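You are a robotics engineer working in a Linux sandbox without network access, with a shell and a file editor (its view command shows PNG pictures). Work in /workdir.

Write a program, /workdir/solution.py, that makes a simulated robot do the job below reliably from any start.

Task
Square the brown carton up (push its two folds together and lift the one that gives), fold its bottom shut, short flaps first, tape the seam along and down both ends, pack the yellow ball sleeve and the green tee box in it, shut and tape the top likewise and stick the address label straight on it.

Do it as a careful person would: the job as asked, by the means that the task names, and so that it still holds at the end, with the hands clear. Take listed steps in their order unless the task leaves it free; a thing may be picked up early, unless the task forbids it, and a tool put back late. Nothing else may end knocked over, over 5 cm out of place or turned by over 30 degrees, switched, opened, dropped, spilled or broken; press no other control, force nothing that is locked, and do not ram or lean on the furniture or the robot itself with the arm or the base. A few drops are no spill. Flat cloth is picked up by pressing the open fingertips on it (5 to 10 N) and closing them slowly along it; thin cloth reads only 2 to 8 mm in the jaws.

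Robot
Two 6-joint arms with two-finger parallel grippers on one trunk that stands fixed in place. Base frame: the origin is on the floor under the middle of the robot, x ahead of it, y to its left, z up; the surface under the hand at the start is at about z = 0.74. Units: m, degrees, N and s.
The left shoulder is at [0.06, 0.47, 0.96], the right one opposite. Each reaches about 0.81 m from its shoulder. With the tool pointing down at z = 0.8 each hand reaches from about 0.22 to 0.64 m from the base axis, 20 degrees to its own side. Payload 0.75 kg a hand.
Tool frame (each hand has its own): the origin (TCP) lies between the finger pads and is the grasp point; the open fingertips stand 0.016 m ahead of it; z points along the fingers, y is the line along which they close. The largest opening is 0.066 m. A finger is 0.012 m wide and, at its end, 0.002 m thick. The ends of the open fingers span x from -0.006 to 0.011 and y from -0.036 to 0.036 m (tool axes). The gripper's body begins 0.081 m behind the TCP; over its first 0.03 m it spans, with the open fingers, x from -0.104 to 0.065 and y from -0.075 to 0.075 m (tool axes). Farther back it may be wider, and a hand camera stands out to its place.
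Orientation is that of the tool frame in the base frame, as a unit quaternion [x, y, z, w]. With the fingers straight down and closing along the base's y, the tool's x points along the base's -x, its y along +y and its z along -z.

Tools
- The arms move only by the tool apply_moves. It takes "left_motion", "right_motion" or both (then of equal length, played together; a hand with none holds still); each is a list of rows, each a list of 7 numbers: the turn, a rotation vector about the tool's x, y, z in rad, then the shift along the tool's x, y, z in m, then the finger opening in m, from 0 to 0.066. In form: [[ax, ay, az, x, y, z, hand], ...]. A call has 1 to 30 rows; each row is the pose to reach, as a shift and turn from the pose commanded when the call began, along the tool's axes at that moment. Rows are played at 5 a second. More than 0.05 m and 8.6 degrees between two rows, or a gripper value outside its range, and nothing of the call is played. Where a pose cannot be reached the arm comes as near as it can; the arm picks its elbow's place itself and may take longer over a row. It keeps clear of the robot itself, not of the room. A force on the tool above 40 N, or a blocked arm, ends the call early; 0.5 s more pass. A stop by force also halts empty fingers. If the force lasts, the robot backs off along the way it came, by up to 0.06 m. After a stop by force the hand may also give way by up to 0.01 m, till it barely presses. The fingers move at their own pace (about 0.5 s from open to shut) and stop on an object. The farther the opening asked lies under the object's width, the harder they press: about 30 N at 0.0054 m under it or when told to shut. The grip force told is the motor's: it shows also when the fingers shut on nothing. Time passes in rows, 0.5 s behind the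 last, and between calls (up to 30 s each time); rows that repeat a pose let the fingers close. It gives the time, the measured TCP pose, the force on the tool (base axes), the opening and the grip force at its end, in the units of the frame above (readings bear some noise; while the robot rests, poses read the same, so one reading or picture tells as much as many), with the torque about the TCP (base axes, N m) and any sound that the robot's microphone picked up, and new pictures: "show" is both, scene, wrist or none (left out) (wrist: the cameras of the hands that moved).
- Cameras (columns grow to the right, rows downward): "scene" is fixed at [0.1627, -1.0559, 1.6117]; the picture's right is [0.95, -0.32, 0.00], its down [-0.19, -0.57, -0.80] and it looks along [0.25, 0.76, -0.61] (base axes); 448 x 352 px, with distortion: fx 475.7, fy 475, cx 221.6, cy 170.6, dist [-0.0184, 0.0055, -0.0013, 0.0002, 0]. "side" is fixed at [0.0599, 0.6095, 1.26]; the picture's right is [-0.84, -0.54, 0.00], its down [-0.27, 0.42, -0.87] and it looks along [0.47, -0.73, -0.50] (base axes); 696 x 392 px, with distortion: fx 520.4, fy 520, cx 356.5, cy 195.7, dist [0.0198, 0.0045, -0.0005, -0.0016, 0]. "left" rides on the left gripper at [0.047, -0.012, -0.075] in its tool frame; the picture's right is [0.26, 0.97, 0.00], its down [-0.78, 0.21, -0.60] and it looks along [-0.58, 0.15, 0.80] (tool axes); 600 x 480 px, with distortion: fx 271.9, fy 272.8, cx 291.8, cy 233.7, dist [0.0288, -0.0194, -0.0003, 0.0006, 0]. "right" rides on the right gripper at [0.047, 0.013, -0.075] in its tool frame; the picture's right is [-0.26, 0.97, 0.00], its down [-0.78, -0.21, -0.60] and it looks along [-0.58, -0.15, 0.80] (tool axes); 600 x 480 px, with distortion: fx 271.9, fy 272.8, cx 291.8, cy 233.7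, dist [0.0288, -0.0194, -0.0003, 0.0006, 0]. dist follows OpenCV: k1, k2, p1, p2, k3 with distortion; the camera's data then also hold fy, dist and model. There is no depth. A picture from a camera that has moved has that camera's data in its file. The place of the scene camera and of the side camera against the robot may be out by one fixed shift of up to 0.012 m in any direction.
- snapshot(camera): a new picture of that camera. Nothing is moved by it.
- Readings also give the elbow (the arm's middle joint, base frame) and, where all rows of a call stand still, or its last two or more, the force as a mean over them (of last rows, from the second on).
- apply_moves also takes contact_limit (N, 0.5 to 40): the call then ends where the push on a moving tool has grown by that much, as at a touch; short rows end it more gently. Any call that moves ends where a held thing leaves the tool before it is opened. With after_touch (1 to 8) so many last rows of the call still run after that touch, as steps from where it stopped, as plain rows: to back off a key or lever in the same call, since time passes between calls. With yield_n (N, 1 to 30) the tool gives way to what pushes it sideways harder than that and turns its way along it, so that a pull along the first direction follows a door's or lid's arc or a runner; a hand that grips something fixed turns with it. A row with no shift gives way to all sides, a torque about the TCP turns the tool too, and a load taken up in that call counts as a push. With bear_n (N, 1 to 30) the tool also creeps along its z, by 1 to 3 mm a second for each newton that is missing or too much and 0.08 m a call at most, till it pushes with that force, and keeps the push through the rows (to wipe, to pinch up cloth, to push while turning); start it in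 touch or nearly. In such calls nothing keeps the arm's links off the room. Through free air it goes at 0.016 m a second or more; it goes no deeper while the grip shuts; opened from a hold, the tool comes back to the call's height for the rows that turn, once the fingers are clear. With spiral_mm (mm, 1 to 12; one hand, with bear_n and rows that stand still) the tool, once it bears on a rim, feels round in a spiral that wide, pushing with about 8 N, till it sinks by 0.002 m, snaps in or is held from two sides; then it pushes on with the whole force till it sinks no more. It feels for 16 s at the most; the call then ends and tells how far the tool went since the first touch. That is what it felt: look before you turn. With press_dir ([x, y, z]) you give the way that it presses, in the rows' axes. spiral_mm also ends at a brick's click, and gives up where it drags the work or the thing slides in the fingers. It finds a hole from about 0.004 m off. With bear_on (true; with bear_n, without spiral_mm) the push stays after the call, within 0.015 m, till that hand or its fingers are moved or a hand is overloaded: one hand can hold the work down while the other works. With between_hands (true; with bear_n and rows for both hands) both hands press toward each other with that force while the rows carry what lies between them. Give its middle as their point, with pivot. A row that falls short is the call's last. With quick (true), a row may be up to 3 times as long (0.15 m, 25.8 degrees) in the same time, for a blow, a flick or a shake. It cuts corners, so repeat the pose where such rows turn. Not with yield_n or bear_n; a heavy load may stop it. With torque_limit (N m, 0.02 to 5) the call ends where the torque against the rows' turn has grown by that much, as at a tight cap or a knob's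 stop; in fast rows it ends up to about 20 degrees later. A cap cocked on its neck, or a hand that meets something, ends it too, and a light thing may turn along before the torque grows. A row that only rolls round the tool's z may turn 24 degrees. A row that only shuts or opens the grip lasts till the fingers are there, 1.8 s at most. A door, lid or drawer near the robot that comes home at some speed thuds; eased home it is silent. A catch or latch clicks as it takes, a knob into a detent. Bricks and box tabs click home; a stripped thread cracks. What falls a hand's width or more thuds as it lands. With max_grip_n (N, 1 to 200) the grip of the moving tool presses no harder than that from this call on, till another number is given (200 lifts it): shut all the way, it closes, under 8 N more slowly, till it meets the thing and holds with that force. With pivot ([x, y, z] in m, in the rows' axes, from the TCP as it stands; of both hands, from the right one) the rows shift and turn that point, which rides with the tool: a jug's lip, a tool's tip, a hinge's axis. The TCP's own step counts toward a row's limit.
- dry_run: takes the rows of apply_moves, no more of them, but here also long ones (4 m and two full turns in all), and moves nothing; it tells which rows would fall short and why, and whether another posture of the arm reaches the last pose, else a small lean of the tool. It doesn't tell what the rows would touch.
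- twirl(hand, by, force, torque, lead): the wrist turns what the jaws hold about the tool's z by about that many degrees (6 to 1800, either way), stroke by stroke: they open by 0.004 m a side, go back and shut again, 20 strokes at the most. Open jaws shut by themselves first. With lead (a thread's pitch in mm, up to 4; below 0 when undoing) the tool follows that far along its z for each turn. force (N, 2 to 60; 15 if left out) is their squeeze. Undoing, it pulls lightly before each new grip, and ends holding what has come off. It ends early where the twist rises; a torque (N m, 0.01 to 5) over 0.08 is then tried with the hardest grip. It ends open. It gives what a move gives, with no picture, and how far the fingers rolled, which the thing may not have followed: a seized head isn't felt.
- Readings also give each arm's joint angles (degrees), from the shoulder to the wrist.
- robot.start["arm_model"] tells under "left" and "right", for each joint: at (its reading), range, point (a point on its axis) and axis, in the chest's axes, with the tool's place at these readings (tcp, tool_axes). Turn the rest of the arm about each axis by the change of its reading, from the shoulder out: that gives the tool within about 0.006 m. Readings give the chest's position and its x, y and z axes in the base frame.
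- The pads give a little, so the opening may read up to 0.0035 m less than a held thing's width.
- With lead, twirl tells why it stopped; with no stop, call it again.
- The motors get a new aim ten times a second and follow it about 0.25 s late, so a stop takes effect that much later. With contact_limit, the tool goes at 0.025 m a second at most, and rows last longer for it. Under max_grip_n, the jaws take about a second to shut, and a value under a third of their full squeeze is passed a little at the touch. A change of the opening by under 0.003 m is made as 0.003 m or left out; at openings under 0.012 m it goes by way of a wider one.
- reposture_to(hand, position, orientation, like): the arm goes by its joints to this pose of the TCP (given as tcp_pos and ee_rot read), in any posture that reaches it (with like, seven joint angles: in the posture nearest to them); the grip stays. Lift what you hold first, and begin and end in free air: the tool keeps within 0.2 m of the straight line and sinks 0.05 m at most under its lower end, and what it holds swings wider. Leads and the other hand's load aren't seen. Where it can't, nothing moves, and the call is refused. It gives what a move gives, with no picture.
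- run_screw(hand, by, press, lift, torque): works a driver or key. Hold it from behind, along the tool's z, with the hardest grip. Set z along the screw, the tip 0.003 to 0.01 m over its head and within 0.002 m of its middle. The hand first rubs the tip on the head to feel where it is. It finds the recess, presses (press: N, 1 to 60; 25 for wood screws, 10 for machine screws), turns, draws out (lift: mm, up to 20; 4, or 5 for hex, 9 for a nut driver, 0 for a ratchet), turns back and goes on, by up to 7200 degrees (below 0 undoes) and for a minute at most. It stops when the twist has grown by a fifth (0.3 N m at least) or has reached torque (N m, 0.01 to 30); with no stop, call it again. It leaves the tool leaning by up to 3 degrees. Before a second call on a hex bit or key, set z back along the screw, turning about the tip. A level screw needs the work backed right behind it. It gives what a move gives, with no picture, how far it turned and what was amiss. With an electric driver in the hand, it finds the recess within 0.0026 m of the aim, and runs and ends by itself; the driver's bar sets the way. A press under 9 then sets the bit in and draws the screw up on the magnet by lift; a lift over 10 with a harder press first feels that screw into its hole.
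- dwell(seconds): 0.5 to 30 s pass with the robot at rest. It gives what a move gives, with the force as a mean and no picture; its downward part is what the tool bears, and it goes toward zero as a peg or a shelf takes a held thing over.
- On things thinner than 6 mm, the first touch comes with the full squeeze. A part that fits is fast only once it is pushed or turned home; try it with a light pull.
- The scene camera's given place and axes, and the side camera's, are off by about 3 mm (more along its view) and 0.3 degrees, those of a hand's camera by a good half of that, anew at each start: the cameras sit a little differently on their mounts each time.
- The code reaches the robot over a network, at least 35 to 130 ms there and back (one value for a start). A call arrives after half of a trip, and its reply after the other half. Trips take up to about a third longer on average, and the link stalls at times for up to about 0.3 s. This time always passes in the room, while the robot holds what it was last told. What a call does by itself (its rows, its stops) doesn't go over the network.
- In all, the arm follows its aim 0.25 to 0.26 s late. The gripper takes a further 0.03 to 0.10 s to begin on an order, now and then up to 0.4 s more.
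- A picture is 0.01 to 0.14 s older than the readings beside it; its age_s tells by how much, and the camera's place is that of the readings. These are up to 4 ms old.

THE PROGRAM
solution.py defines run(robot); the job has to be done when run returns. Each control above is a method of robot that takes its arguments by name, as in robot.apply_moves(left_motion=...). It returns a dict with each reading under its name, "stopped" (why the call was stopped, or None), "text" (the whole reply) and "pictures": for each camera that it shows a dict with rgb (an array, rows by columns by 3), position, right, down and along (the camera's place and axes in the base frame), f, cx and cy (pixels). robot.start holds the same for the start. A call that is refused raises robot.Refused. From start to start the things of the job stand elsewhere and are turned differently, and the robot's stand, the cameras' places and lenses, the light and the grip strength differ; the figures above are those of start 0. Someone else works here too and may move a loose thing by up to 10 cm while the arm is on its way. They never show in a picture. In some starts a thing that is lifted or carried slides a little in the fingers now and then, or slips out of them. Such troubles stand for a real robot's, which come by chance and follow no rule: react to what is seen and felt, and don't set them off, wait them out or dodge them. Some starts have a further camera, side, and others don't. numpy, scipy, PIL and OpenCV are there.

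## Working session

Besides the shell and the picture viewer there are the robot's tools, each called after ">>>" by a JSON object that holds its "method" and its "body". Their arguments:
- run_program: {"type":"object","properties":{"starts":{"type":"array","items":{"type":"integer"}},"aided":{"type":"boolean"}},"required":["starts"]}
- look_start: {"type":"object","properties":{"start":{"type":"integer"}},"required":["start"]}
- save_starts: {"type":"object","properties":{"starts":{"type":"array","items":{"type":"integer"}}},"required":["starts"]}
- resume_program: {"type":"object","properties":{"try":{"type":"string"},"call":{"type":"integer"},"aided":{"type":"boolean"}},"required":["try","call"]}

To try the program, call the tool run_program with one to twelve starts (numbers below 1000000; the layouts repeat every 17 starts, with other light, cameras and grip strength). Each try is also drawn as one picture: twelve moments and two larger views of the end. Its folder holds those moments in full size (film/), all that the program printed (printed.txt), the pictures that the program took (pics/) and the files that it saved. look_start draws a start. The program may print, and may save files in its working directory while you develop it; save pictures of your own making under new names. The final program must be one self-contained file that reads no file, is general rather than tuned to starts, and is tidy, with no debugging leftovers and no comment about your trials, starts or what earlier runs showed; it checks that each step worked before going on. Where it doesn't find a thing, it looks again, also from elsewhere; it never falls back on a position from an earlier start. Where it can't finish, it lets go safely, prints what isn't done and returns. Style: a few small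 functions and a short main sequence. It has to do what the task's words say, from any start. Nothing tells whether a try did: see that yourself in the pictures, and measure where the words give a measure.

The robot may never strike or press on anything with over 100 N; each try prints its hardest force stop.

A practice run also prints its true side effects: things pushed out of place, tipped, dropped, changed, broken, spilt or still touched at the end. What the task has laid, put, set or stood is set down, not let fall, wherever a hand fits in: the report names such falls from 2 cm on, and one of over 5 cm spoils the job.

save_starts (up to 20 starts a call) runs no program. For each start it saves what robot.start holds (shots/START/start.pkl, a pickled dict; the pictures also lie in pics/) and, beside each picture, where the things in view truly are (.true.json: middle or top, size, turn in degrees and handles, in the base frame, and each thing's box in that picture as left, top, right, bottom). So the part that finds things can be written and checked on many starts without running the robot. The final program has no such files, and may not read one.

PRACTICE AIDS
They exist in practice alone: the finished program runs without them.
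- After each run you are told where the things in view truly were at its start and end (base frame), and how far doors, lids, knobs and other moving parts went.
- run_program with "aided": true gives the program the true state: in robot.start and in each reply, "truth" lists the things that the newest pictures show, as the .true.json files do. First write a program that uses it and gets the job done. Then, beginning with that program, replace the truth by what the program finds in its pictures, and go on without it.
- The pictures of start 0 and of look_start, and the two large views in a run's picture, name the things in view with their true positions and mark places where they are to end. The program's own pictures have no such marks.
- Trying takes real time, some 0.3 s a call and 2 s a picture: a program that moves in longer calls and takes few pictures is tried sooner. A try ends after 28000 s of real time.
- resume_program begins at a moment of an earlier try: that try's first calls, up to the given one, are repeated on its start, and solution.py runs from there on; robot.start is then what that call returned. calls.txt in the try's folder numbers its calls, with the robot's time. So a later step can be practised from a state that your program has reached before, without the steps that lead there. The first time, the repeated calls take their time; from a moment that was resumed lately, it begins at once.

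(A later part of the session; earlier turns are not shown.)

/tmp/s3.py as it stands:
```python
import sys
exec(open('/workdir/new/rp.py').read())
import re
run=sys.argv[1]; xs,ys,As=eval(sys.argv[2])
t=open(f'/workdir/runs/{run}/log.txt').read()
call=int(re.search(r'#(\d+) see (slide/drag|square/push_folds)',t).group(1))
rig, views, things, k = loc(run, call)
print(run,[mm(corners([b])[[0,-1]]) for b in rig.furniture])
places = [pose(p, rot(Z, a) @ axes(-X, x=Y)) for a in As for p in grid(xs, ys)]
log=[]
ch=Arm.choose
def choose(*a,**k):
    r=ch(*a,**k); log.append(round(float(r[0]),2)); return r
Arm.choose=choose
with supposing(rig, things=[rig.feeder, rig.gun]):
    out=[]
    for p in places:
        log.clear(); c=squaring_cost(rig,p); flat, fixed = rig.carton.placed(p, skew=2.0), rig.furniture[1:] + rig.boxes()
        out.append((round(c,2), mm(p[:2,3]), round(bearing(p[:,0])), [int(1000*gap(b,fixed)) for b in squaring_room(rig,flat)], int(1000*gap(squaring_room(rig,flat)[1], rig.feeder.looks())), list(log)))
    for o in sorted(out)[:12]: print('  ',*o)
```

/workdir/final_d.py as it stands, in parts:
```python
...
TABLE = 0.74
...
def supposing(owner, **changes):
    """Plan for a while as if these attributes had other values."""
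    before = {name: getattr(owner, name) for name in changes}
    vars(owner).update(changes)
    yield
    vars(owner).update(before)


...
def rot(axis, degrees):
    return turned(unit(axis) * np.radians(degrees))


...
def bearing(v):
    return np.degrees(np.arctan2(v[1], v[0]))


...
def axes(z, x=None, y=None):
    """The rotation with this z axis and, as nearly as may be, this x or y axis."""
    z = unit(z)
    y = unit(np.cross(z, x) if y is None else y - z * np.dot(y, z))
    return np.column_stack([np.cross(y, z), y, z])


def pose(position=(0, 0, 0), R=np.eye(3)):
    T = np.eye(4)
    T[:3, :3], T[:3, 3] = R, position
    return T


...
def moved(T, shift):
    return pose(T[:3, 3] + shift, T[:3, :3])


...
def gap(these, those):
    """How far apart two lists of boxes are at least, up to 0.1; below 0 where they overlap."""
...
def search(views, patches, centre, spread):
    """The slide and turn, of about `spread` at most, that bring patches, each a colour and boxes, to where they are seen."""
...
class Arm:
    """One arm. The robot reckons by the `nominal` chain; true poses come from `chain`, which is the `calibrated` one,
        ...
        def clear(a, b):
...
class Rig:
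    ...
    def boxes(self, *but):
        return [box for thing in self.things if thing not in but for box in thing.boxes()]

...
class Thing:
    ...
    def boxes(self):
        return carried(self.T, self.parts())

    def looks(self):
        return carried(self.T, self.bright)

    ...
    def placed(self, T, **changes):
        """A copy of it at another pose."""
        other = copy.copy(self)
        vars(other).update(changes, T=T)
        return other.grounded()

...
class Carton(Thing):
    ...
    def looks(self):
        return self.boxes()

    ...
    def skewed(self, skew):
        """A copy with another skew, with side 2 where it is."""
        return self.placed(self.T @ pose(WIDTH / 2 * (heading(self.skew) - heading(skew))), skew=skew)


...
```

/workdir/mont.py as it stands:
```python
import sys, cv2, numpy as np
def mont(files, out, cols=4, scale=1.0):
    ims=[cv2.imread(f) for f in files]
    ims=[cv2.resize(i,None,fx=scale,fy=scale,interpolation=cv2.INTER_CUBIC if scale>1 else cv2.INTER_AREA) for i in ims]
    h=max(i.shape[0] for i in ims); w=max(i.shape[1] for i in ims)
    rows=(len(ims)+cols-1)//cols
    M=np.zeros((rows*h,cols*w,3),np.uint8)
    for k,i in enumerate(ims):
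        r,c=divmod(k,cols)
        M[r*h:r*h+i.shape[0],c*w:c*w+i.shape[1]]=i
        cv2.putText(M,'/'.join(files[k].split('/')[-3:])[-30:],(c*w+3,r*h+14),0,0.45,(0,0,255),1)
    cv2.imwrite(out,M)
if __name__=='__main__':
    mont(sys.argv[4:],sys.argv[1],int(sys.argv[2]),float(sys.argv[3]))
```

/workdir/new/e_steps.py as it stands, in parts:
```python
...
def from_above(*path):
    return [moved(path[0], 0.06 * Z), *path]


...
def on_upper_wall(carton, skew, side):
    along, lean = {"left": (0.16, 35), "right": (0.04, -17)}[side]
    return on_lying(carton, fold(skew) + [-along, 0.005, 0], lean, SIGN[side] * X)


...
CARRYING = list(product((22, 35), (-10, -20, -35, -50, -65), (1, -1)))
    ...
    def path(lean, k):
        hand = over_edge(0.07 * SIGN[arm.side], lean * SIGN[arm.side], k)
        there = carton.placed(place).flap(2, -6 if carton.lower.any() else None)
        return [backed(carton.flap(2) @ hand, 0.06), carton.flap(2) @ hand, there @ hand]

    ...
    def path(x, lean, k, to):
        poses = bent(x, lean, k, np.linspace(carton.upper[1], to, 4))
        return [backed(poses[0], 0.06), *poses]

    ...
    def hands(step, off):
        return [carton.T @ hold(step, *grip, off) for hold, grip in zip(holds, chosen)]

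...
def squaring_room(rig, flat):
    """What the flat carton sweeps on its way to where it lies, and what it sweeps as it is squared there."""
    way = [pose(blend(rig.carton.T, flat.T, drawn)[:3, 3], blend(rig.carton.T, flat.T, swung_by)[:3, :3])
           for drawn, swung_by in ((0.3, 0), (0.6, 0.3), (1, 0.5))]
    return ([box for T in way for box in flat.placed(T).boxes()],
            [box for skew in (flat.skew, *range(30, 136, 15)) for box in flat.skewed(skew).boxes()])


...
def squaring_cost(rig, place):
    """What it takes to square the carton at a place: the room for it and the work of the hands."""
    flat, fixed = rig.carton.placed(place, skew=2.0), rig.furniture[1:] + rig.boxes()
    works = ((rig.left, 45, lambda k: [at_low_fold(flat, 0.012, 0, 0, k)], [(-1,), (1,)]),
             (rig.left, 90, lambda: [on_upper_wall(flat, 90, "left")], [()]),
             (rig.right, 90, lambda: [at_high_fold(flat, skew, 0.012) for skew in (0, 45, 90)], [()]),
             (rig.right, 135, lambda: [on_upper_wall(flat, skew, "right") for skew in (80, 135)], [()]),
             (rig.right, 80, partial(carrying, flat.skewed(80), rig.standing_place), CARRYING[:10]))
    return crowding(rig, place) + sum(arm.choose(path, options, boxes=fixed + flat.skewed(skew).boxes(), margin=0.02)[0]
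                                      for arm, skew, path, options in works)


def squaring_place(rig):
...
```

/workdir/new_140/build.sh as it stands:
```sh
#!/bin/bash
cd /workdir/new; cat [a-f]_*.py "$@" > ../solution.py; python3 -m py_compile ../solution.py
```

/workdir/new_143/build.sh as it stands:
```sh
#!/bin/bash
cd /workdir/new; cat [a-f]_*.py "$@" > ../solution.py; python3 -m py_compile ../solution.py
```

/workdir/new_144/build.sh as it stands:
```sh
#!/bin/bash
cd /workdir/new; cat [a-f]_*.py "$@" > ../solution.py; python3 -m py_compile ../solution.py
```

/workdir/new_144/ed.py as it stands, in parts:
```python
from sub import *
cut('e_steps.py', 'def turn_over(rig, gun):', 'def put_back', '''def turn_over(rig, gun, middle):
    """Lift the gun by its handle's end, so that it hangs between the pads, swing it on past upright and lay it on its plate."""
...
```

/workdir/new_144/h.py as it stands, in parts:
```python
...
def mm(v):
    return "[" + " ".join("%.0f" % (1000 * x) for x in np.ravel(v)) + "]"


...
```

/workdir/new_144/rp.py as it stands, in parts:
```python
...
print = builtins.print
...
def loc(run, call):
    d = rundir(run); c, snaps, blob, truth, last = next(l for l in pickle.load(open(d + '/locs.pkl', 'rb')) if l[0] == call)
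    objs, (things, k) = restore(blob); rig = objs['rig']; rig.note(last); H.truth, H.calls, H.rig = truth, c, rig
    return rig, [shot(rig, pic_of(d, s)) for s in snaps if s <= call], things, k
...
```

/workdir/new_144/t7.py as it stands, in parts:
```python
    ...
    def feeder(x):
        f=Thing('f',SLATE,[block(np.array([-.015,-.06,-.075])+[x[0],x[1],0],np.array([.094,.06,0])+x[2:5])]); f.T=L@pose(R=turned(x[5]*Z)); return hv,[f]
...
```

```bash
cd /workdir/new; cat > /tmp/s5.py <<'EOF'
import sys, time
exec(open('/workdir/new/rp.py').read())
import re
log=[]
ch=Arm.choose
def choose(*a,**k):
    r=ch(*a,**k); log.append(round(float(r[0]),2)); return r
Arm.choose=choose
def show(rig,p,tag):
    log.clear(); c=squaring_cost(rig,p); flat, fixed = rig.carton.placed(p, skew=2.0), rig.furniture[1:] + rig.boxes()
    L=list(log); log.clear()
    for d in (0.01,0.02,0.03):
        f=rig.carton.placed(moved(p,-d*Y),skew=2.0)
        rig.left.choose(lambda: from_above(on_upper_wall(f, 90, "left")), [()], boxes=fixed + f.skewed(90).boxes(), margin=0.02)
    print('  ',tag, round(c,2), mm(p[:2,3]), round(bearing(p[:,0])), [int(1000*gap(b,fixed)) for b in squaring_room(rig,flat)], 'label', int(1000*gap(squaring_room(rig,flat)[1], rig.feeder.looks())), L, 'left further', log, flush=True)
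for run in sys.argv[1:]:
    t=open(f'/workdir/runs/{run}/log.txt').read()
    call=int(re.search(r'#(\d+) see (slide/drag|square/push_folds)',t).group(1))
    rig, views, things, k = loc(run, call)
    with supposing(rig, things=[rig.feeder, rig.gun]):
        t0=time.time(); p=squaring_place(rig)
        print(run, int(run[-3:])%17, 'edge', round(rig.near_edge,3), '%.0f s'%(time.time()-t0))
        show(rig,rig.squaring_place,'old'); show(rig,p,'new')
EOF
(python3 /tmp/s5.py 138_start141 134_start124 134_start136 138_start137 138_start138 138_start139 138_start140 > /tmp/o1.txt 2>&1 &  python3 /tmp/s5.py 138_start142 138_start143 134_start127 134_start128 134_start133 134_start134 134_start135 > /tmp/o2.txt 2>&1; wait); cat /tmp/o1.txt /tmp/o2.txt; ls ../runs/135_start129
```

```text
138_start141 5 edge 0.2 35 s
   old 9.47 [360 -220] 100 [3, -7] label -7 [0.31, 0.04, 0.16, 0.09, 0.42] left further [0.04, 0.04, 0.04]
   new 3.43 [320 -295] 90 [3, 3] label 16 [0.3, 0.15, 0.8, 0.11, 0.53] left further [inf, inf, inf]
134_start124 5 edge 0.2 35 s
   old 8.68 [360 -220] 100 [4, -6] label -6 [0.26, 0.04, 0.16, 0.09, 0.41] left further [0.04, 0.04, 0.04]
   new 3.32 [320 -295] 90 [3, 3] label 15 [0.29, 0.13, 0.69, 0.11, 0.52] left further [inf, inf, inf]
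134_start136 0 edge 0.306 39 s
   old 7.3 [360 -120] 90 [13, -4] label -4 [0.15, 0.11, 0.19, 0.08, 0.19] left further [0.11, 0.1, 0.1]
   new 2.17 [380 -170] 100 [30, 15] label 15 [0.13, 0.08, 0.32, 0.09, 0.22] left further [0.07, 0.07, 0.06]
138_start137 1 edge 0.248 35 s
   old 3.3 [400 -120] 100 [27, 4] label 4 [0.13, 0.07, 0.14, 0.06, 0.18] left further [0.06, 0.05, 0.05]
   new 0.92 [390 -170] 100 [17, 22] label 22 [0.12, 0.05, 0.14, 0.07, 0.21] left further [0.04, 0.04, 0.04]
138_start138 2 edge 0.294 37 s
   old 0.86 [420 -95] 90 [71, 30] label 40 [0.14, 0.1, 0.18, 0.08, 0.16] left further [0.09, 0.09, 0.09]
   new 0.83 [390 -95] 80 [37, 35] label 49 [0.17, 0.1, 0.2, 0.07, 0.18] left further [0.1, 0.1, 0.09]
138_start139 3 edge 0.302 36 s
   old 0.8 [420 -95] 100 [37, 41] label 41 [0.14, 0.09, 0.13, 0.07, 0.22] left further [0.08, 0.08, 0.08]
   new 0.8 [420 -95] 100 [37, 41] label 41 [0.14, 0.09, 0.13, 0.07, 0.22] left further [0.08, 0.08, 0.08]
138_start140 4 edge 0.258 37 s
   old 1.09 [400 -95] 90 [24, 18] label 18 [0.13, 0.11, 0.18, 0.08, 0.19] left further [0.1, 0.1, 0.1]
   new 1.09 [400 -95] 90 [24, 18] label 18 [0.13, 0.11, 0.18, 0.08, 0.19] left further [0.1, 0.1, 0.1]
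138_start142 6 edge 0.246 32 s
   old 1.01 [360 -195] 90 [13, 23] label 23 [0.1, 0.05, 0.18, 0.09, 0.18] left further [0.05, 0.05, 0.05]
   new 1.01 [360 -195] 90 [13, 23] label 23 [0.1, 0.05, 0.18, 0.09, 0.18] left further [0.05, 0.05, 0.05]
138_start143 7 edge 0.248 32 s
   old 2.23 [380 -95] 90 [29, 9] label 9 [0.13, 0.1, 0.19, 0.08, 0.29] left further [0.1, 0.09, 0.09]
   new 1.1 [380 -170] 80 [17, 22] label 33 [0.14, 0.08, 0.2, 0.08, 0.29] left further [0.08, 0.08, 0.08]
134_start127 8 edge 0.252 38 s
   old 0.88 [420 -95] 100 [55, 44] label 44 [0.15, 0.11, 0.14, 0.1, 0.22] left further [0.11, 0.1, 0.1]
   new 0.88 [410 -95] 100 [52, 46] label 54 [0.15, 0.12, 0.14, 0.1, 0.22] left further [0.11, 0.1, 0.1]
134_start128 9 edge 0.25 35 s
   old 11.02 [400 -95] 100 [13, -11] label -11 [0.14, 0.11, 0.16, 0.09, 0.19] left further [0.1, 0.1, 0.09]
   new 3.73 [400 -120] 110 [5, 2] label 15 [0.14, 0.08, 1.18, 0.09, 0.2] left further [0.07, 0.06, 0.06]
134_start133 14 edge 0.302 37 s
   old 0.92 [400 -95] 80 [41, 18] label 18 [0.09, 0.1, 0.2, 0.07, 0.16] left further [0.1, 0.09, 0.09]
   new 0.9 [430 -95] 90 [30, 22] label 22 [0.11, 0.1, 0.18, 0.09, 0.18] left further [0.09, 0.09, 0.08]
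134_start134 15 edge 0.354 35 s
   old 2.58 [420 -120] 90 [3, 37] label 37 [0.09, 0.07, 0.17, 0.08, 1.15] left further [0.07, 0.07, 0.07]
   new 2.46 [410 -120] 90 [5, 47] label 47 [0.09, 0.07, 0.18, 0.08, 1.17] left further [0.07, 0.07, 0.07]
134_start135 16 edge 0.254 38 s
   old 0.86 [400 -95] 100 [29, 29] label 29 [0.13, 0.08, 0.13, 0.08, 0.2] left further [0.07, 0.07, 0.07]
   new 0.85 [410 -95] 100 [32, 19] label 19 [0.13, 0.08, 0.13, 0.08, 0.19] left further [0.07, 0.07, 0.07]
calls.txt
film
film.png
pics
printed.txt
solution.py
```

```bash
cd /workdir/new; cat > /tmp/e.py <<'EOF'
import sys
sys.path.insert(0,'/workdir/new'); from sub import *
sub('e_steps.py', '''(rig.left, 90, lambda: [on_upper_wall(flat, 90, "left")], [()]),''', '''(rig.left, 90, lambda: from_above(moved(on_upper_wall(flat, 90, "left"), -0.03 * Y)), [()]),''')
sub('e_steps.py', '''the room for it and the work of the hands."""''', '''the room for it, and the hands' work with some reach to spare."""''')
EOF
python3 /tmp/e.py; (python3 /tmp/s5.py 138_start141 138_start142 134_start128 > /tmp/o1.txt 2>&1 &  python3 /tmp/s5.py 134_start124 138_start143 134_start136 > /tmp/o2.txt 2>&1; wait); cat /tmp/o1.txt /tmp/o2.txt; python3 /tmp/s3.py 138_start141 "np.arange(0.32,0.385,0.01),np.arange(-0.295,-0.18,0.025),(0,10,20)"
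```

```text
138_start141 5 edge 0.2 37 s
   old 9.48 [360 -220] 100 [3, -7] label -7 [0.31, 0.04, 0.16, 0.09, 0.42] left further [0.04, 0.04, 0.04]
   new 4.84 [350 -245] 100 [15, -7] label 6 [0.21, 0.05, 0.19, 0.1, 0.82] left further [0.04, 0.04, 0.05]
138_start142 6 edge 0.246 30 s
   old 1.0 [360 -195] 90 [13, 23] label 23 [0.1, 0.05, 0.18, 0.09, 0.18] left further [0.05, 0.05, 0.05]
   new 1.0 [360 -195] 90 [13, 23] label 23 [0.1, 0.05, 0.18, 0.09, 0.18] left further [0.05, 0.05, 0.05]
134_start128 9 edge 0.25 32 s
   old 11.01 [400 -95] 100 [13, -11] label -11 [0.14, 0.09, 0.16, 0.09, 0.19] left further [0.1, 0.1, 0.09]
   new 3.71 [400 -120] 110 [5, 2] label 15 [0.14, 0.06, 1.18, 0.09, 0.2] left further [0.07, 0.06, 0.06]
134_start124 5 edge 0.2 38 s
   old 8.68 [360 -220] 100 [4, -6] label -6 [0.26, 0.04, 0.16, 0.09, 0.41] left further [0.04, 0.04, 0.04]
   new 4.56 [350 -245] 100 [16, -7] label 7 [0.2, 0.05, 0.18, 0.1, 0.81] left further [0.04, 0.04, 0.05]
138_start143 7 edge 0.248 32 s
   old 2.21 [380 -95] 90 [29, 9] label 9 [0.13, 0.09, 0.19, 0.08, 0.29] left further [0.1, 0.09, 0.09]
   new 1.1 [370 -95] 90 [19, 19] label 19 [0.14, 0.09, 0.19, 0.08, 0.29] left further [0.1, 0.09, 0.09]
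134_start136 0 edge 0.306 34 s
   old 7.28 [360 -120] 90 [13, -4] label -4 [0.15, 0.1, 0.19, 0.08, 0.19] left further [0.11, 0.1, 0.1]
   new 2.15 [380 -170] 100 [30, 15] label 15 [0.13, 0.06, 0.32, 0.09, 0.22] left further [0.07, 0.07, 0.06]
138_start141 ['[0 -2000 0 2000 2000 740]', '[-300 -600 0 190 600 830]', '[658 -415 743 771 47 1027]']
   4.84 [350 -245] 100 [15, -7] 6 [0.21, 0.05, 0.19, 0.1, 0.82]
   5.47 [340 -245] 100 [8, -16] 14 [0.23, 0.04, 0.22, 0.1, 0.75]
   5.66 [340 -220] 100 [4, -16] 10 [0.16, 0.04, 0.17, 0.09, 0.35]
   5.77 [350 -220] 100 [4, -7] 2 [0.16, 0.04, 0.16, 0.09, 0.38]
   7.37 [340 -195] 100 [-6, -16] 6 [0.14, 0.03, 0.17, 0.09, 0.22]
   7.6 [330 -220] 100 [-1, -26] 20 [0.17, 0.04, 0.17, 0.1, 0.31]
   7.7 [320 -245] 90 [3, -4] -4 [0.25, 0.06, 0.24, 0.1, 0.21]
   7.89 [360 -245] 100 [12, -3] -3 [0.76, 0.05, 0.17, 0.1, 0.89]
   8.08 [350 -195] 100 [-6, -7] -2 [0.14, 0.04, 0.16, 0.09, 0.22]
   8.13 [330 -245] 100 [-1, -26] 24 [0.25, 0.04, 0.21, 0.1, 0.68]
   8.16 [330 -195] 100 [-6, -26] 16 [0.15, 0.04, 0.17, 0.09, 0.22]
   8.18 [320 -220] 90 [3, -5] -5 [0.25, 0.05, 0.19, 0.09, 0.2]
```

```bash
cd /workdir/new; ./build.sh; python3 -m pyflakes ../solution.py 2>/dev/null; awk 'length>130' ../solution.py; (timeout 500 python3 mock.py 5 2>&1 | tail -5 & timeout 500 python3 mock.py 11 2>&1 | tail -5; wait); ./build.sh; wc -l ../solution.py; grep -n "truth\|open(" ../solution.py | head
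```

```text
--- layout 11
places [380 -40] [370 30] [370 -170] 80 [610 310] 90 [490 340] 180
DONE #607 t=1045 cpu=99
   why: 2 of 20 options have postures
   why: 0.51 (35 -10 1) front carton -10
   why: 0.81 (22 -10 1) front carton -9
  r stand_up/carry cost 1.77 (22 -10 1) [109  -2 157 -83  70  68]
DONE #621 t=1077 cpu=99
2339 ../solution.py
```

```bash
cd /workdir/new; cat > /tmp/s6.py <<'EOF'
import sys, time
exec(open('/workdir/new/rp.py').read())
import re
run='138_start141'
t=open(f'/workdir/runs/{run}/log.txt').read()
call=int(re.search(r'#(\d+) see (slide/drag|square/push_folds)',t).group(1))
rig, views, things, k = loc(run, call)
print('standing', mm(rig.standing_place[:3,3]))
with supposing(rig, things=[rig.feeder, rig.gun]):
    fixed=rig.furniture[1:] + rig.boxes()
    for a in (5,10,15):
      for y in (-0.27,-0.26,-0.245,-0.232,-0.22,-0.2):
        row=[]
        for x in (0.33,0.34,0.35,0.36,0.37):
            p=pose([x,y,TABLE], rot(Z, a) @ axes(-X, x=Y)); flat=rig.carton.placed(p,skew=2.0)
            c,o,_=rig.right.choose(partial(carrying, flat.skewed(80), rig.standing_place), CARRYING, boxes=fixed+flat.skewed(80).boxes(), margin=0.02, dislike=lambda pitch, lean, k: pitch / 30 + abs(lean + 20) / 100)
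            row.append('%.2f %s'%(c,o))
        print(a,y,*row,sep=' | ',flush=True)
EOF
python3 /tmp/s6.py & timeout 500 python3 mock.py 5 2>&1 | tail -25; wait; grep -n "carry" ../runs/138_start141/log.txt ../runs/134_start124/log.txt | head
```

```text
standing [360 -180 740]
5 | -0.27 | 1.44 (22, -10, 1) | 1.48 (22, -10, 1) | 1.54 (22, -10, 1) | 1.58 (22, -10, 1) | 1.64 (22, -10, 1)
5 | -0.26 | 1.27 (22, -10, 1) | 1.31 (22, -10, 1) | 1.35 (22, -10, 1) | 1.38 (22, -10, 1) | 1.43 (22, -10, 1)
5 | -0.245 | 1.11 (22, -10, 1) | 1.13 (22, -10, 1) | 1.15 (22, -10, 1) | 1.17 (22, -10, 1) | 1.20 (22, -10, 1)
5 | -0.232 | 1.05 (22, -10, 1) | 1.05 (22, -10, 1) | 1.06 (22, -10, 1) | 1.07 (22, -10, 1) | 1.08 (22, -10, 1)
5 | -0.22 | 1.04 (22, -10, 1) | 1.05 (22, -10, 1) | 1.05 (22, -10, 1) | 1.05 (22, -10, 1) | 1.05 (22, -10, 1)
5 | -0.2 | 1.04 (22, -10, 1) | 1.04 (22, -10, 1) | 1.04 (22, -10, 1) | 1.04 (22, -10, 1) | 1.04 (22, -10, 1)
10 | -0.27 | 2.14 (22, -10, 1) | 2.25 (22, -10, 1) | 2.35 (35, -10, 1) | 2.37 (35, -10, 1) | 2.39 (35, -10, 1)
10 | -0.26 | 1.86 (22, -10, 1) | 1.95 (22, -10, 1) | 2.03 (22, -10, 1) | 2.12 (35, -10, 1) | 2.14 (35, -10, 1)
10 | -0.245 | 1.52 (22, -10, 1) | 1.58 (22, -10, 1) | 1.65 (22, -10, 1) | 1.73 (22, -10, 1) | 1.79 (22, -10, 1)
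10 | -0.232 | 1.29 (22, -10, 1) | 1.34 (22, -10, 1) | 1.39 (22, -10, 1) | 1.45 (22, -10, 1) | 1.49 (22, -10, 1)
10 | -0.22 | 1.15 (22, -10, 1) | 1.18 (22, -10, 1) | 1.22 (22, -10, 1) | 1.25 (22, -10, 1) | 1.29 (22, -10, 1)
10 | -0.2 | 1.05 (22, -10, 1) | 1.05 (22, -10, 1) | 1.06 (22, -10, 1) | 1.07 (22, -10, 1) | 1.08 (22, -10, 1)
15 | -0.27 | inf None | inf None | inf None | 6.64 (35, -65, -1) | 6.36 (35, -65, -1)
15 | -0.26 | inf None | inf None | inf None | 6.67 (35, -65, -1) | 6.38 (35, -65, -1)
15 | -0.245 | 2.31 (22, -10, 1) | 2.38 (35, -10, 1) | 2.41 (35, -10, 1) | 2.45 (35, -10, 1) | 2.47 (35, -10, 1)
15 | -0.232 | 1.93 (22, -10, 1) | 2.05 (22, -10, 1) | 2.10 (35, -10, 1) | 2.13 (35, -10, 1) | 2.14 (35, -10, 1)
15 | -0.22 | 1.65 (22, -10, 1) | 1.74 (22, -10, 1) | 1.83 (22, -10, 1) | 1.88 (35, -10, 1) | 1.89 (35, -10, 1)
15 | -0.2 | 1.29 (22, -10, 1) | 1.34 (22, -10, 1) | 1.40 (22, -10, 1) | 1.44 (22, -10, 1) | 1.48 (22, -10, 1)
--- layout 5
places [360 -140] [330 30] [350 -245] 100 [490 250] 0 [490 340] 0
   why: 2 of 20 options have postures
   why: 0.51 (35 -10 1) front carton -10
   why: 0.81 (22 -10 1) front carton -9
  r stand_up/carry cost 1.77 (22 -10 1) [109  -2 157 -83  70  68]
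DONE #621 t=1077 cpu=95
../runs/138_start141/log.txt:80:  #407 see stand_up/carry carton 0.87 sc ri le si d=2 [1 -0 1] [1 1 -0] [350 -205] 80 sk 78  err [-6 -2 -0] -1 w78 t 5 -0 0 -1
../runs/138_start141/log.txt:81:  r stand_up/carry cost 1.05 (22 -10 1) [106  11 138 -72  76  66]
../runs/138_start141/log.txt:82:  #410 grasp r stand_up/carry w=10.6 f=18
../runs/134_start124/log.txt:67:  #351 see stand_up/carry carton 0.88 sc ri le si d=5 [2 0 -0] [0 0 -2] [364 -208] 84 sk 80  err [-4 -2 -0] -1 w81 t 4 0 0 -1
../runs/134_start124/log.txt:68:  r stand_up/carry cost 1.03 (22 -10 1) [103   8 142 -78  73  67]
../runs/134_start124/log.txt:69:  #354 grasp r stand_up/carry w=11.8 f=21
```

```bash
cd /workdir; for r in 138_start141 134_start124; do grep -n "see slide\|see square\|see stand_up/carry\|see push\|see overbend\|square/" runs/$r/log.txt | cut -c1-170; echo; done; sed -n 170,206p new/e_steps.py
```

```text
22:  #159 see slide/drag carton 0.98 sc ri le si d=1 [0 -1 0] [1 1 0] [478 -248] 90 sk 2  err [-5 -0 -0] 0 w2
25:  #168 see square/slide carton 0.99 sc ri le si d=49 [0 -0 -0] [-1 0 -1] [413 -233] 86 sk 2  err [-5 -0 -0] -0 w2
26:  #177 see slide/drag carton 0.98 sc ri le si d=1 [-0 -1 -0] [0 -0 -1] [413 -233] 86 sk 2  err [-4 0 -0] -0 w2
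29:  #186 see square/slide carton 0.99 sc ri le si d=8 [0 -1 0] [0 0 -0] [368 -220] 86 sk 2  err [-5 -0 -0] -0 w2
30:  #193 see slide/drag carton 0.97 sc ri le si d=0 [1 1 -1] [-0 -1 -0] [368 -220] 86 sk 2  err [-5 -0 -0] -0 w2
32:  #205 see slide/drag carton 0.97 sc ri le si d=1 [0 2 -1] [0 -3 -2] [369 -219] 86 sk 2  err [-5 1 -0] -0 w2
36:  #215 see square/slide carton 0.99 sc ri si d=40 [0 0 0] [-1 -0 -0] [373 -226] 93 sk 2  err [-5 -0 -0] 0 w2
37:  #220 see slide/drag carton 0.99 sc le si d=2 [1 1 -1] [0 0 0] [372 -228] 93 sk 2  err [-5 -2 -0] 0 w2
39:  #228 see slide/drag carton 0.97 sc ri le si d=1 [0 -0 0] [0 1 -1] [372 -227] 93 sk 2  err [-5 -2 -0] 0 w2
43:  #238 see square/slide carton 0.94 sc ri si d=36 [0 0 0] [0 0 0] [374 -231] 95 sk 2  err [-5 -1 -0] -0 w2
44:  #246 see slide/drag carton 0.95 sc ri le si d=0 [0 -0 -1] [-0 0 -0] [374 -231] 95 sk 2  err [-5 -1 -0] 0 w2
47:  #255 see square/slide carton 0.93 sc ri le si d=20 [-0 -1 0] [-0 0 -0] [365 -223] 91 sk 2  err [-6 -0 -0] -1 w2
48:  #262 see slide/drag carton 0.92 sc ri le si d=1 [0 -1 -1] [-0 0 -0] [365 -223] 91 sk 2  err [-6 0 -0] -1 w2
50:  #269 see slide/drag carton 0.92 sc le si d=0 [0 -1 1] [0 0 0] [365 -223] 91 sk 2  err [-6 0 -0] -1 w2
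54:  #280 see square/slide carton 0.88 sc ri le si d=36 [0 0 0] [-0 0 -0] [367 -227] 93 sk 2  err [-5 -1 -0] 0 w2
55:  #286 see slide/drag carton 0.91 sc ri le si d=1 [0 2 -0] [-0 -1 0] [367 -228] 93 sk 2  err [-5 -2 -0] 0 w2
57:  #293 see slide/drag carton 0.92 sc ri le si d=1 [0 0 0] [-0 0 -0] [368 -228] 93 sk 2  err [-5 -2 -0] 0 w2
61:  #304 see square/slide carton 0.9 sc ri le si d=31 [-0 0 -0] [-0 1 -0] [369 -232] 96 sk 2  err [-5 -1 -0] -0 w2
62:  #312 see slide/drag carton 0.92 sc ri le si d=1 [0 -0 -1] [-0 -0 -0] [369 -232] 96 sk 2  err [-5 0 -0] -0 w2
65:  #321 see square/slide carton 0.92 sc ri le si d=15 [-0 -0 -0] [-0 -0 -1] [365 -228] 94 sk 2  err [-5 0 -0] -1 w2
68:  #343 see push_folds/strayed carton 0.94 sc ri le si d=1 [-1 -2 1] [1 2 -0] [365 -229] 94 sk 2  err [-5 -0 -0] -1 w2
69:  l square/push_folds cost 0.14 (0 0 -1) [  52   39   93 -109  -24  -10]
70:  #351 see square/push_folds carton 0.92 sc ri le si d=2 [-1 -0 -0] [1 1 0] [365 -229] 94 sk 2  err [-5 -1 -0] -1 w2
71:  r square/push_folds cost 0.15 () [ -13   21  123   38   56 -137]
72:  #353 press l square/push_folds [0 0 1] [-5.  7.  7.]
73:  #354 press r square/push_folds [0 0 1] [-6. -1. 14.]
74:  #378 see square/overbend carton 0.87 sc ri le si d=8 [1 -1 -2] [-1 1 -1] [363 -159] 94 sk 90  err [-4 -0 -0] 0 w90
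75:  l square/overbend cost 0.11 () [ 57  38  56  18  56 -39]
76:  #380 press l square/overbend [0 0 1] [ 2.  0. 16.]
77:  #382 press r square/overbend [0 0 0] [-2. -4. 18.]
78:  #396 see square carton 0.64 0.85 sc ri le si d=77 [2 -0 1] [-1 0 -1] [351 -205] 81 sk 78  err [-5 -2 -0] -0 w78 t 5 -0 0 -1
80:  #407 see stand_up/carry carton 0.87 sc ri le si d=2 [1 -0 1] [1 1 -0] [350 -205] 80 sk 78  err [-6 -2 -0] -1 w78 t 5 -0 0 -1
300:  #1366 see slide/drag carton 0.96 sc ri le si d=1 [-0 -1 -0] [-0 1 1] [364 -139] 89 sk 90  err [-5 -1 2] -0 w90 t 91 90 90 90
310:  #1402 see slide/drag carton 0.97 sc ri le si d=1 [0 -1 -0] [-0 1 1] [364 -156] 89 sk 90  err [-6 -1 2] 0 w90 t 91 90 90 90

22:  #158 see slide/drag carton 0.99 sc ri le si d=1 [0 -0 0] [1 1 -0] [479 -250] 90 sk 2  err [-3 -2 -0] 0 w2
25:  #167 see square/slide carton 0.88 sc ri le si d=30 [-0 -0 -1] [0 0 -0] [400 -228] 87 sk 2  err [-4 -1 -0] 0 w2
26:  #174 see slide/drag carton 0.88 sc ri le si d=1 [1 0 0] [0 1 -1] [400 -229] 87 sk 2  err [-4 -2 -0] -0 w2
29:  #183 see square/slide carton 0.86 sc ri le si d=5 [-0 -0 -0] [1 1 -0] [363 -217] 87 sk 2  err [-4 -2 -0] -1 w2
30:  #190 see slide/drag carton 0.84 sc ri le si d=1 [1 -0 -0] [-1 0 -1] [363 -217] 87 sk 2  err [-4 -1 -0] -1 w2
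32:  #199 see slide/drag carton 0.81 sc le si d=1 [0 -0 -0] [0 0 0] [364 -217] 87 sk 2  err [-3 -1 -0] -1 w2
36:  #209 see square/slide carton 0.78 0.78 sc le si d=40 [-0 0 1] [0 0 0] [374 -229] 94 sk 2  err [-3 -1 -0] -0 w2
37:  #215 see slide/drag carton 0.81 sc ri le si d=1 [0 -1 -1] [1 1 -1] [373 -229] 94 sk 2  err [-4 -2 -0] -0 w2
39:  #223 see slide/drag carton 0.81 sc ri le si d=1 [1 -1 0] [0 1 0] [374 -230] 94 sk 2  err [-3 -2 -0] -0 w2
43:  #234 see square/slide carton 0.77 0.77 sc ri le si d=36 [-0 2 0] [0 -2 1] [375 -230] 95 sk 2  err [-4 -1 -0] 0 w2
44:  #242 see slide/drag carton 0.85 sc ri le si d=1 [1 0 -0] [-0 -0 -1] [374 -231] 95 sk 2  err [-4 -1 -0] 0 w2
47:  #251 see square/slide carton 0.85 sc ri le si d=19 [0 -1 0] [0 0 0] [361 -223] 91 sk 2  err [-3 -1 -0] -0 w2
48:  #258 see slide/drag carton 0.84 sc ri le si d=1 [1 -0 -1] [-0 0 0] [360 -223] 91 sk 2  err [-4 -1 -0] -0 w2
50:  #264 see slide/drag carton 0.8 0.8 sc si d=2 [0 0 0] [0 0 0] [362 -223] 91 sk 2  err [-2 -1 -0] -0 w2
54:  #275 see square/slide carton 0.78 0.78 sc ri le si d=33 [0 -0 -0] [-0 1 -0] [368 -231] 95 sk 2  err [-3 -1 -0] -0 w2
55:  #282 see square/push_folds carton 0.82 sc ri le si d=1 [-0 -1 -1] [1 1 1] [368 -231] 95 sk 2  err [-3 -1 -0] -0 w2
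56:  l square/push_folds cost 0.12 (0 0 -1) [  53   39   94 -109  -23   -9]
57:  #292 see square/push_folds carton 0.8 0.8 sc ri le si d=2 [-0 -0 1] [2 0 0] [368 -230] 95 sk 2  err [-3 -1 -0] -0 w2
58:  r square/push_folds cost 0.15 () [ -13   22  121   38   57 -137]
59:  #294 press l square/push_folds [0 0 0] [-5.  8.  9.]
60:  #296 press r square/push_folds [0 0 2] [-3. -0.  3.]
61:  #320 see square/overbend carton 0.78 0.27 0.23 0.22 sc ri le si d=6 [2 -1 -2] [-2 2 0] [366 -158] 94 sk 90  err [-3 -0 -0] -1 w90
62:  l square/overbend cost 0.11 () [ 57  38  56  17  56 -38]
63:  #323 press l square/overbend [0 0 2] [-1.  1.  9.]
64:  #326 press r square/overbend [0 0 2] [-2. -2.  5.]
65:  #340 see square carton 0.84 sc ri le si d=62 [2 1 0] [-2 1 -1] [366 -206] 84 sk 81  err [-3 -1 -0] -1 w81 t 4 0 0 -1
67:  #351 see stand_up/carry carton 0.88 sc ri le si d=5 [2 0 -0] [0 0 -2] [364 -208] 84 sk 80  err [-4 -2 -0] -1 w81 t 4 0 0 -1
263:  #1213 see slide/drag carton 0.85 sc ri le si d=3 [1 -1 0] [0 3 1] [365 -143] 89 sk 90  err [-4 -2 2] -1 w90 t 91 90 90 90
273:  #1247 see slide/drag carton 0.85 sc ri le si d=3 [1 1 0] [-0 -1 2] [366 -157] 90 sk 90  err [-4 -2 2] -1 w90 t 91 90 90 90

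def push_folds(rig, carton):
    """Push the two folds together and lift the one that gives, till the walls stand upright."""
    left, right = rig.arms
    first = carton.skew if carton.skew > 5 else 0

    def tips(skew, off=0.0, up=0.0):
        return moved(at_low_fold(carton, off, *spot), low + up * Z), moved(at_high_fold(carton, skew, off), high + up * Z)

    def push(force, skew, rows=2):
        right.push = force * foot @ unit(-LENGTH / 2 * X - fold(skew) - 0.05 * Y * (skew > 20))
        left.push = -right.push * [1, 1, 0] - 3 * Z
        rig.together(*[tips(skew)] * rows, step=0.005 if skew < 40 else 0.01)
        if skew < 15 and distance(left.tcp, right.tcp) < distance(*tips(skew)) - 0.03:
            raise Failed("the fingertips slid over a fold")

    spot = left.begin(lambda *spot: from_above(at_low_fold(carton, 0.012, *spot)), LOW_FOLD, carton, 0.0, margin=0.005,
                      dislike=lambda along, sway, _: 20 * abs(along) + abs(sway) / 50)
    right.begin(lambda: from_above(at_high_fold(carton, first, 0.012), at_high_fold(carton, 90)), work=carton, width=OPEN)
    foot, low = (carton.T @ carton.wall(2))[:3, :3], left.press(-4 * Z, at_low_fold(carton, 0.012, *spot))
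    high = RANDOM.uniform(-0.001, 0.0005) * Z + (-0.002 * Z if first else right.press(-4 * Z, at_high_fold(carton, 0, 0.012)))
    left.push = right.push = np.zeros(3)
    rig.together(tips(first, 0.012, 0.002), step=0.01)  # leaning fingertips would jam if they slid on the table
    rig.together(tips(first, 0, 0.002), step=0.005)
    push(0, first)
    hardest = RANDOM.uniform(17, 21) * min(1, LONGEST_LEVER / max(lever(carton, side) for side in SIDES))
    push(hardest if first < 20 else 8, first, 5)
    for skew in [first, first + 3] + [skew for skew in (10, 20, 40, 60, 75, 88) if skew > first + 6]:
        push(np.interp(skew, (20, 40, 75, 88), (hardest, 12, 10, 6)), skew)
    carton.become(carton.skewed(91))
    carton.spread = RACKING
    left.push, right.push = np.zeros(3), -2 * foot[:, 0] - 6 * Z
    rig.together(*[(left.aim, moved(right.aim, -0.003 * Z))] * 3)
    left.shift(0.015 * Z - 0.02 * foot[:, 0], step=0.005)
    with suppress(Failed):
        left.shift(0.15 * Z - 0.02 * foot[:, 0])
```

>>> {"method": "run_program", "body": {"starts": [243,260]}}

```text
start 243: the program ran to its end; ended at 1668 s after 1316 calls; force stops 0; side effects: none; picture: runs/145_start243/film.png
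truly, at the start (base frame, m): yellow ball sleeve middle [0.285, 0.143, 0.763], turned -111.0 degrees; brown carton inside top [0.437, -0.173, 0.818], turned -90.0 degrees; green tee box middle [0.378, 0.068, 0.755], turned 93.0 degrees; address label middle [0.489, 0.018, 0.815], turned -87.0 degrees; brown carton left bottom flap middle [0.397, -0.143, 0.748], turned to 0.0 degrees (shut 90.0, open 0.0); brown carton front bottom flap middle [0.393, -0.174, 0.742], turned to 0.0 degrees (shut 90.0, open 0.0); brown carton back bottom flap middle [0.394, -0.324, 0.751], turned to 0.0 degrees (shut 90.0, open 0.0); brown carton left wall middle [0.482, -0.143, 0.748], turned to 2.0 degrees (shut 90.0, open 0.0); label feeder middle [0.524, 0.019, 0.777], turned -87.0 degrees; brown carton right bottom flap middle [0.398, -0.354, 0.744], turned to -0.0 degrees (shut 90.0, open 0.0); brown carton back wall middle [0.483, -0.323, 0.751], turned to 178.0 degrees (shut 90.0, open 0.0); brown carton right wall middle [0.483, -0.353, 0.744], turned to 2.0 degrees (shut 90.0, open 0.0); brown carton left top flap middle [0.567, -0.142, 0.748], turned to 0.0 degrees (shut 90.0, open 0.0); brown carton front top flap middle [0.571, -0.172, 0.742], turned to 0.0 degrees (shut 90.0, open 0.0); brown carton back top flap middle [0.572, -0.322, 0.751], turned to 0.0 degrees (shut 90.0, open 0.0)
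truly, at the end (base frame, m): brown carton middle [0.447, -0.139, 0.792], turned -90.0 degrees; address label middle [0.331, -0.144, 0.845], turned -179.0 degrees; brown carton left top flap middle [0.37, -0.071, 0.837], turned to 93.4 degrees (shut 90.0, open 0.0); brown carton right top flap middle [0.371, -0.208, 0.839], turned to 90.0 degrees (shut 90.0, open 0.0); brown carton back top flap middle [0.332, -0.14, 0.843], turned to 90.3 degrees (shut 90.0, open 0.0); brown carton left wall middle [0.37, -0.033, 0.792], turned to 90.0 degrees (shut 90.0, open 0.0); brown carton right wall middle [0.371, -0.246, 0.792], turned to 90.0 degrees (shut 90.0, open 0.0); brown carton front top flap middle [0.409, -0.139, 0.843], turned to 90.3 degrees (shut 90.0, open 0.0); brown carton back wall middle [0.293, -0.14, 0.792], turned to 90.0 degrees (shut 90.0, open 0.0); label feeder middle [0.524, 0.019, 0.777], turned -87.0 degrees; brown carton back bottom flap middle [0.332, -0.14, 0.742], turned to 90.0 degrees (shut 90.0, open 0.0); brown carton front bottom flap middle [0.409, -0.139, 0.742], turned to 90.0 degrees (shut 90.0, open 0.0)
truly, parts that move: brown carton left bottom flap turns from 90 (shut) to 0 (open) degrees: 0 at the start, -4.3 to 100.4 on the way, 89.7 at the end; brown carton front bottom flap turns from 90 (shut) to 0 (open) degrees: 0 at the start, 0 to 90.3 on the way, 90 at the end; brown carton back bottom flap turns from 90 (shut) to 0 (open) degrees: 0 at the start, -4.4 to 90.3 on the way, 90 at the end; brown carton left wall turns from 90 (shut) to 0 (open) degrees: 2 at the start, 2 to 134.4 on the way, 90 at the end; brown carton right bottom flap turns from 90 (shut) to 0 (open) degrees: -0 at the start, -0 to 172 on the way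, 89.7 at the end; brown carton back wall turns from 90 (shut) to 0 (open) degrees: 178 at the start, 45.6 to 178 on the way, 90 at the end; brown carton right wall turns from 90 (shut) to 0 (open) degrees: 2 at the start, 2 to 134.4 on the way, 90 at the end; brown carton left top flap turns from 90 (shut) to 0 (open) degrees: 0 at the start, 0 to 172 on the way, 93.4 at the end
Beginning a step anew, as a move ended early (stopped in row 20 (right hand): the held thing left the tool; the commanded pose is now the measured one).
Beginning a step anew, as a move ended early (stopped in row 30 (right hand): the held thing left the tool; the commanded pose is now the measured one).
Beginning a step anew, as the tape has gaps.

start 260: the program ran to its end; ended at 1482 s after 1138 calls; force stops 0; side effects: none; picture: runs/145_start260/film.png
truly, at the start (base frame, m): yellow ball sleeve middle [0.285, 0.143, 0.763], turned -111.0 degrees; brown carton inside top [0.437, -0.173, 0.818], turned -90.0 degrees; green tee box middle [0.378, 0.068, 0.755], turned 93.0 degrees; address label middle [0.489, 0.018, 0.815], turned -87.0 degrees; brown carton back bottom flap middle [0.394, -0.324, 0.751], turned to 0.0 degrees (shut 90.0, open 0.0); brown carton front bottom flap middle [0.393, -0.174, 0.742], turned to 0.0 degrees (shut 90.0, open 0.0); brown carton left bottom flap middle [0.397, -0.143, 0.748], turned to 0.0 degrees (shut 90.0, open 0.0); brown carton right bottom flap middle [0.398, -0.354, 0.744], turned to -0.0 degrees (shut 90.0, open 0.0); brown carton back wall middle [0.483, -0.323, 0.751], turned to 178.0 degrees (shut 90.0, open 0.0); brown carton left wall middle [0.482, -0.143, 0.748], turned to 2.0 degrees (shut 90.0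, open 0.0); brown carton right wall middle [0.483, -0.353, 0.744], turned to 2.0 degrees (shut 90.0, open 0.0); label feeder middle [0.524, 0.019, 0.777], turned -87.0 degrees; brown carton back top flap middle [0.572, -0.322, 0.751], turned to 0.0 degrees (shut 90.0, open 0.0); brown carton front top flap middle [0.571, -0.172, 0.742], turned to 0.0 degrees (shut 90.0, open 0.0); brown carton left top flap middle [0.567, -0.142, 0.748], turned to 0.0 degrees (shut 90.0, open 0.0); brown carton right top flap middle [0.568, -0.352, 0.744], turned to -0.0 degrees (shut 90.0, open 0.0)
truly, at the end (base frame, m): brown carton middle [0.451, -0.14, 0.792], turned -91.0 degrees; address label middle [0.334, -0.14, 0.845], turned 180.0 degrees; brown carton right top flap middle [0.373, -0.208, 0.839], turned to 90.0 degrees (shut 90.0, open 0.0); brown carton left top flap middle [0.375, -0.07, 0.838], turned to 91.2 degrees (shut 90.0, open 0.0); brown carton back top flap middle [0.335, -0.138, 0.843], turned to 90.3 degrees (shut 90.0, open 0.0); brown carton right wall middle [0.372, -0.246, 0.792], turned to 90.0 degrees (shut 90.0, open 0.0); brown carton left wall middle [0.376, -0.032, 0.792], turned to 90.0 degrees (shut 90.0, open 0.0); brown carton front top flap middle [0.413, -0.14, 0.843], turned to 90.2 degrees (shut 90.0, open 0.0); brown carton back wall middle [0.297, -0.138, 0.792], turned to 90.0 degrees (shut 90.0, open 0.0); label feeder middle [0.524, 0.019, 0.777], turned -87.0 degrees
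truly, parts that move: brown carton back bottom flap turns from 90 (shut) to 0 (open) degrees: 0 at the start, -2.4 to 90.3 on the way, 90 at the end; brown carton front bottom flap turns from 90 (shut) to 0 (open) degrees: 0 at the start, -0.1 to 90.3 on the way, 90 at the end; brown carton left bottom flap turns from 90 (shut) to 0 (open) degrees: 0 at the start, -1.5 to 99.6 on the way, 89.7 at the end; brown carton right bottom flap turns from 90 (shut) to 0 (open) degrees: -0 at the start, -0 to 172 on the way, 89.7 at the end; brown carton back wall turns from 90 (shut) to 0 (open) degrees: 178 at the start, 45.9 to 178 on the way, 90 at the end; brown carton left wall turns from 90 (shut) to 0 (open) degrees: 2 at the start, 2 to 134.1 on the way, 90 at the end; brown carton right wall turns from 90 (shut) to 0 (open) degrees: 2 at the start, 2 to 134.1 on the way, 90 at the end; brown carton back top flap turns from 90 (shut) to 0 (open) degrees: 0 at the start, -1.9 to 90.3 on the way, 90.3 at the end
```

```bash
cd /workdir; cp solution.py final_e.py; cp -r new new_145; F=""; for r in 145_start243 145_start260; do for c in right left scene; do F="$F $(ls runs/$r/pics/*_$c.png | sort -t/ -k4 -n | tail -1)"; done; done; python3 mont.py v/m.png 3 1 $F; for r in 145_start243 145_start260; do ls runs/$r/pics/*_scene.png | sort -t/ -k4 -n | head -32 | xargs -n1 basename | tr '\n' ' '; echo; done
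```

```text
000_scene.png 120_scene.png 153_scene.png 175_scene.png 185_scene.png 192_scene.png 200_scene.png 211_scene.png 216_scene.png 225_scene.png 273_scene.png 284_scene.png 301_scene.png 314_scene.png 328_scene.png 353_scene.png 368_scene.png 383_scene.png 389_scene.png 404_scene.png 416_scene.png 422_scene.png 454_scene.png 481_scene.png 486_scene.png 496_scene.png 504_scene.png 511_scene.png 528_scene.png 535_scene.png 542_scene.png 549_scene.png 
000_scene.png 121_scene.png 132_scene.png 149_scene.png 155_scene.png 170_scene.png 177_scene.png 187_scene.png 194_scene.png 202_scene.png 213_scene.png 220_scene.png 228_scene.png 256_scene.png 276_scene.png 287_scene.png 304_scene.png 317_scene.png 323_scene.png 336_scene.png 363_scene.png 378_scene.png 391_scene.png 397_scene.png 412_scene.png 424_scene.png 456_scene.png 478_scene.png 483_scene.png 493_scene.png 501_scene.png 508_scene.png 
```

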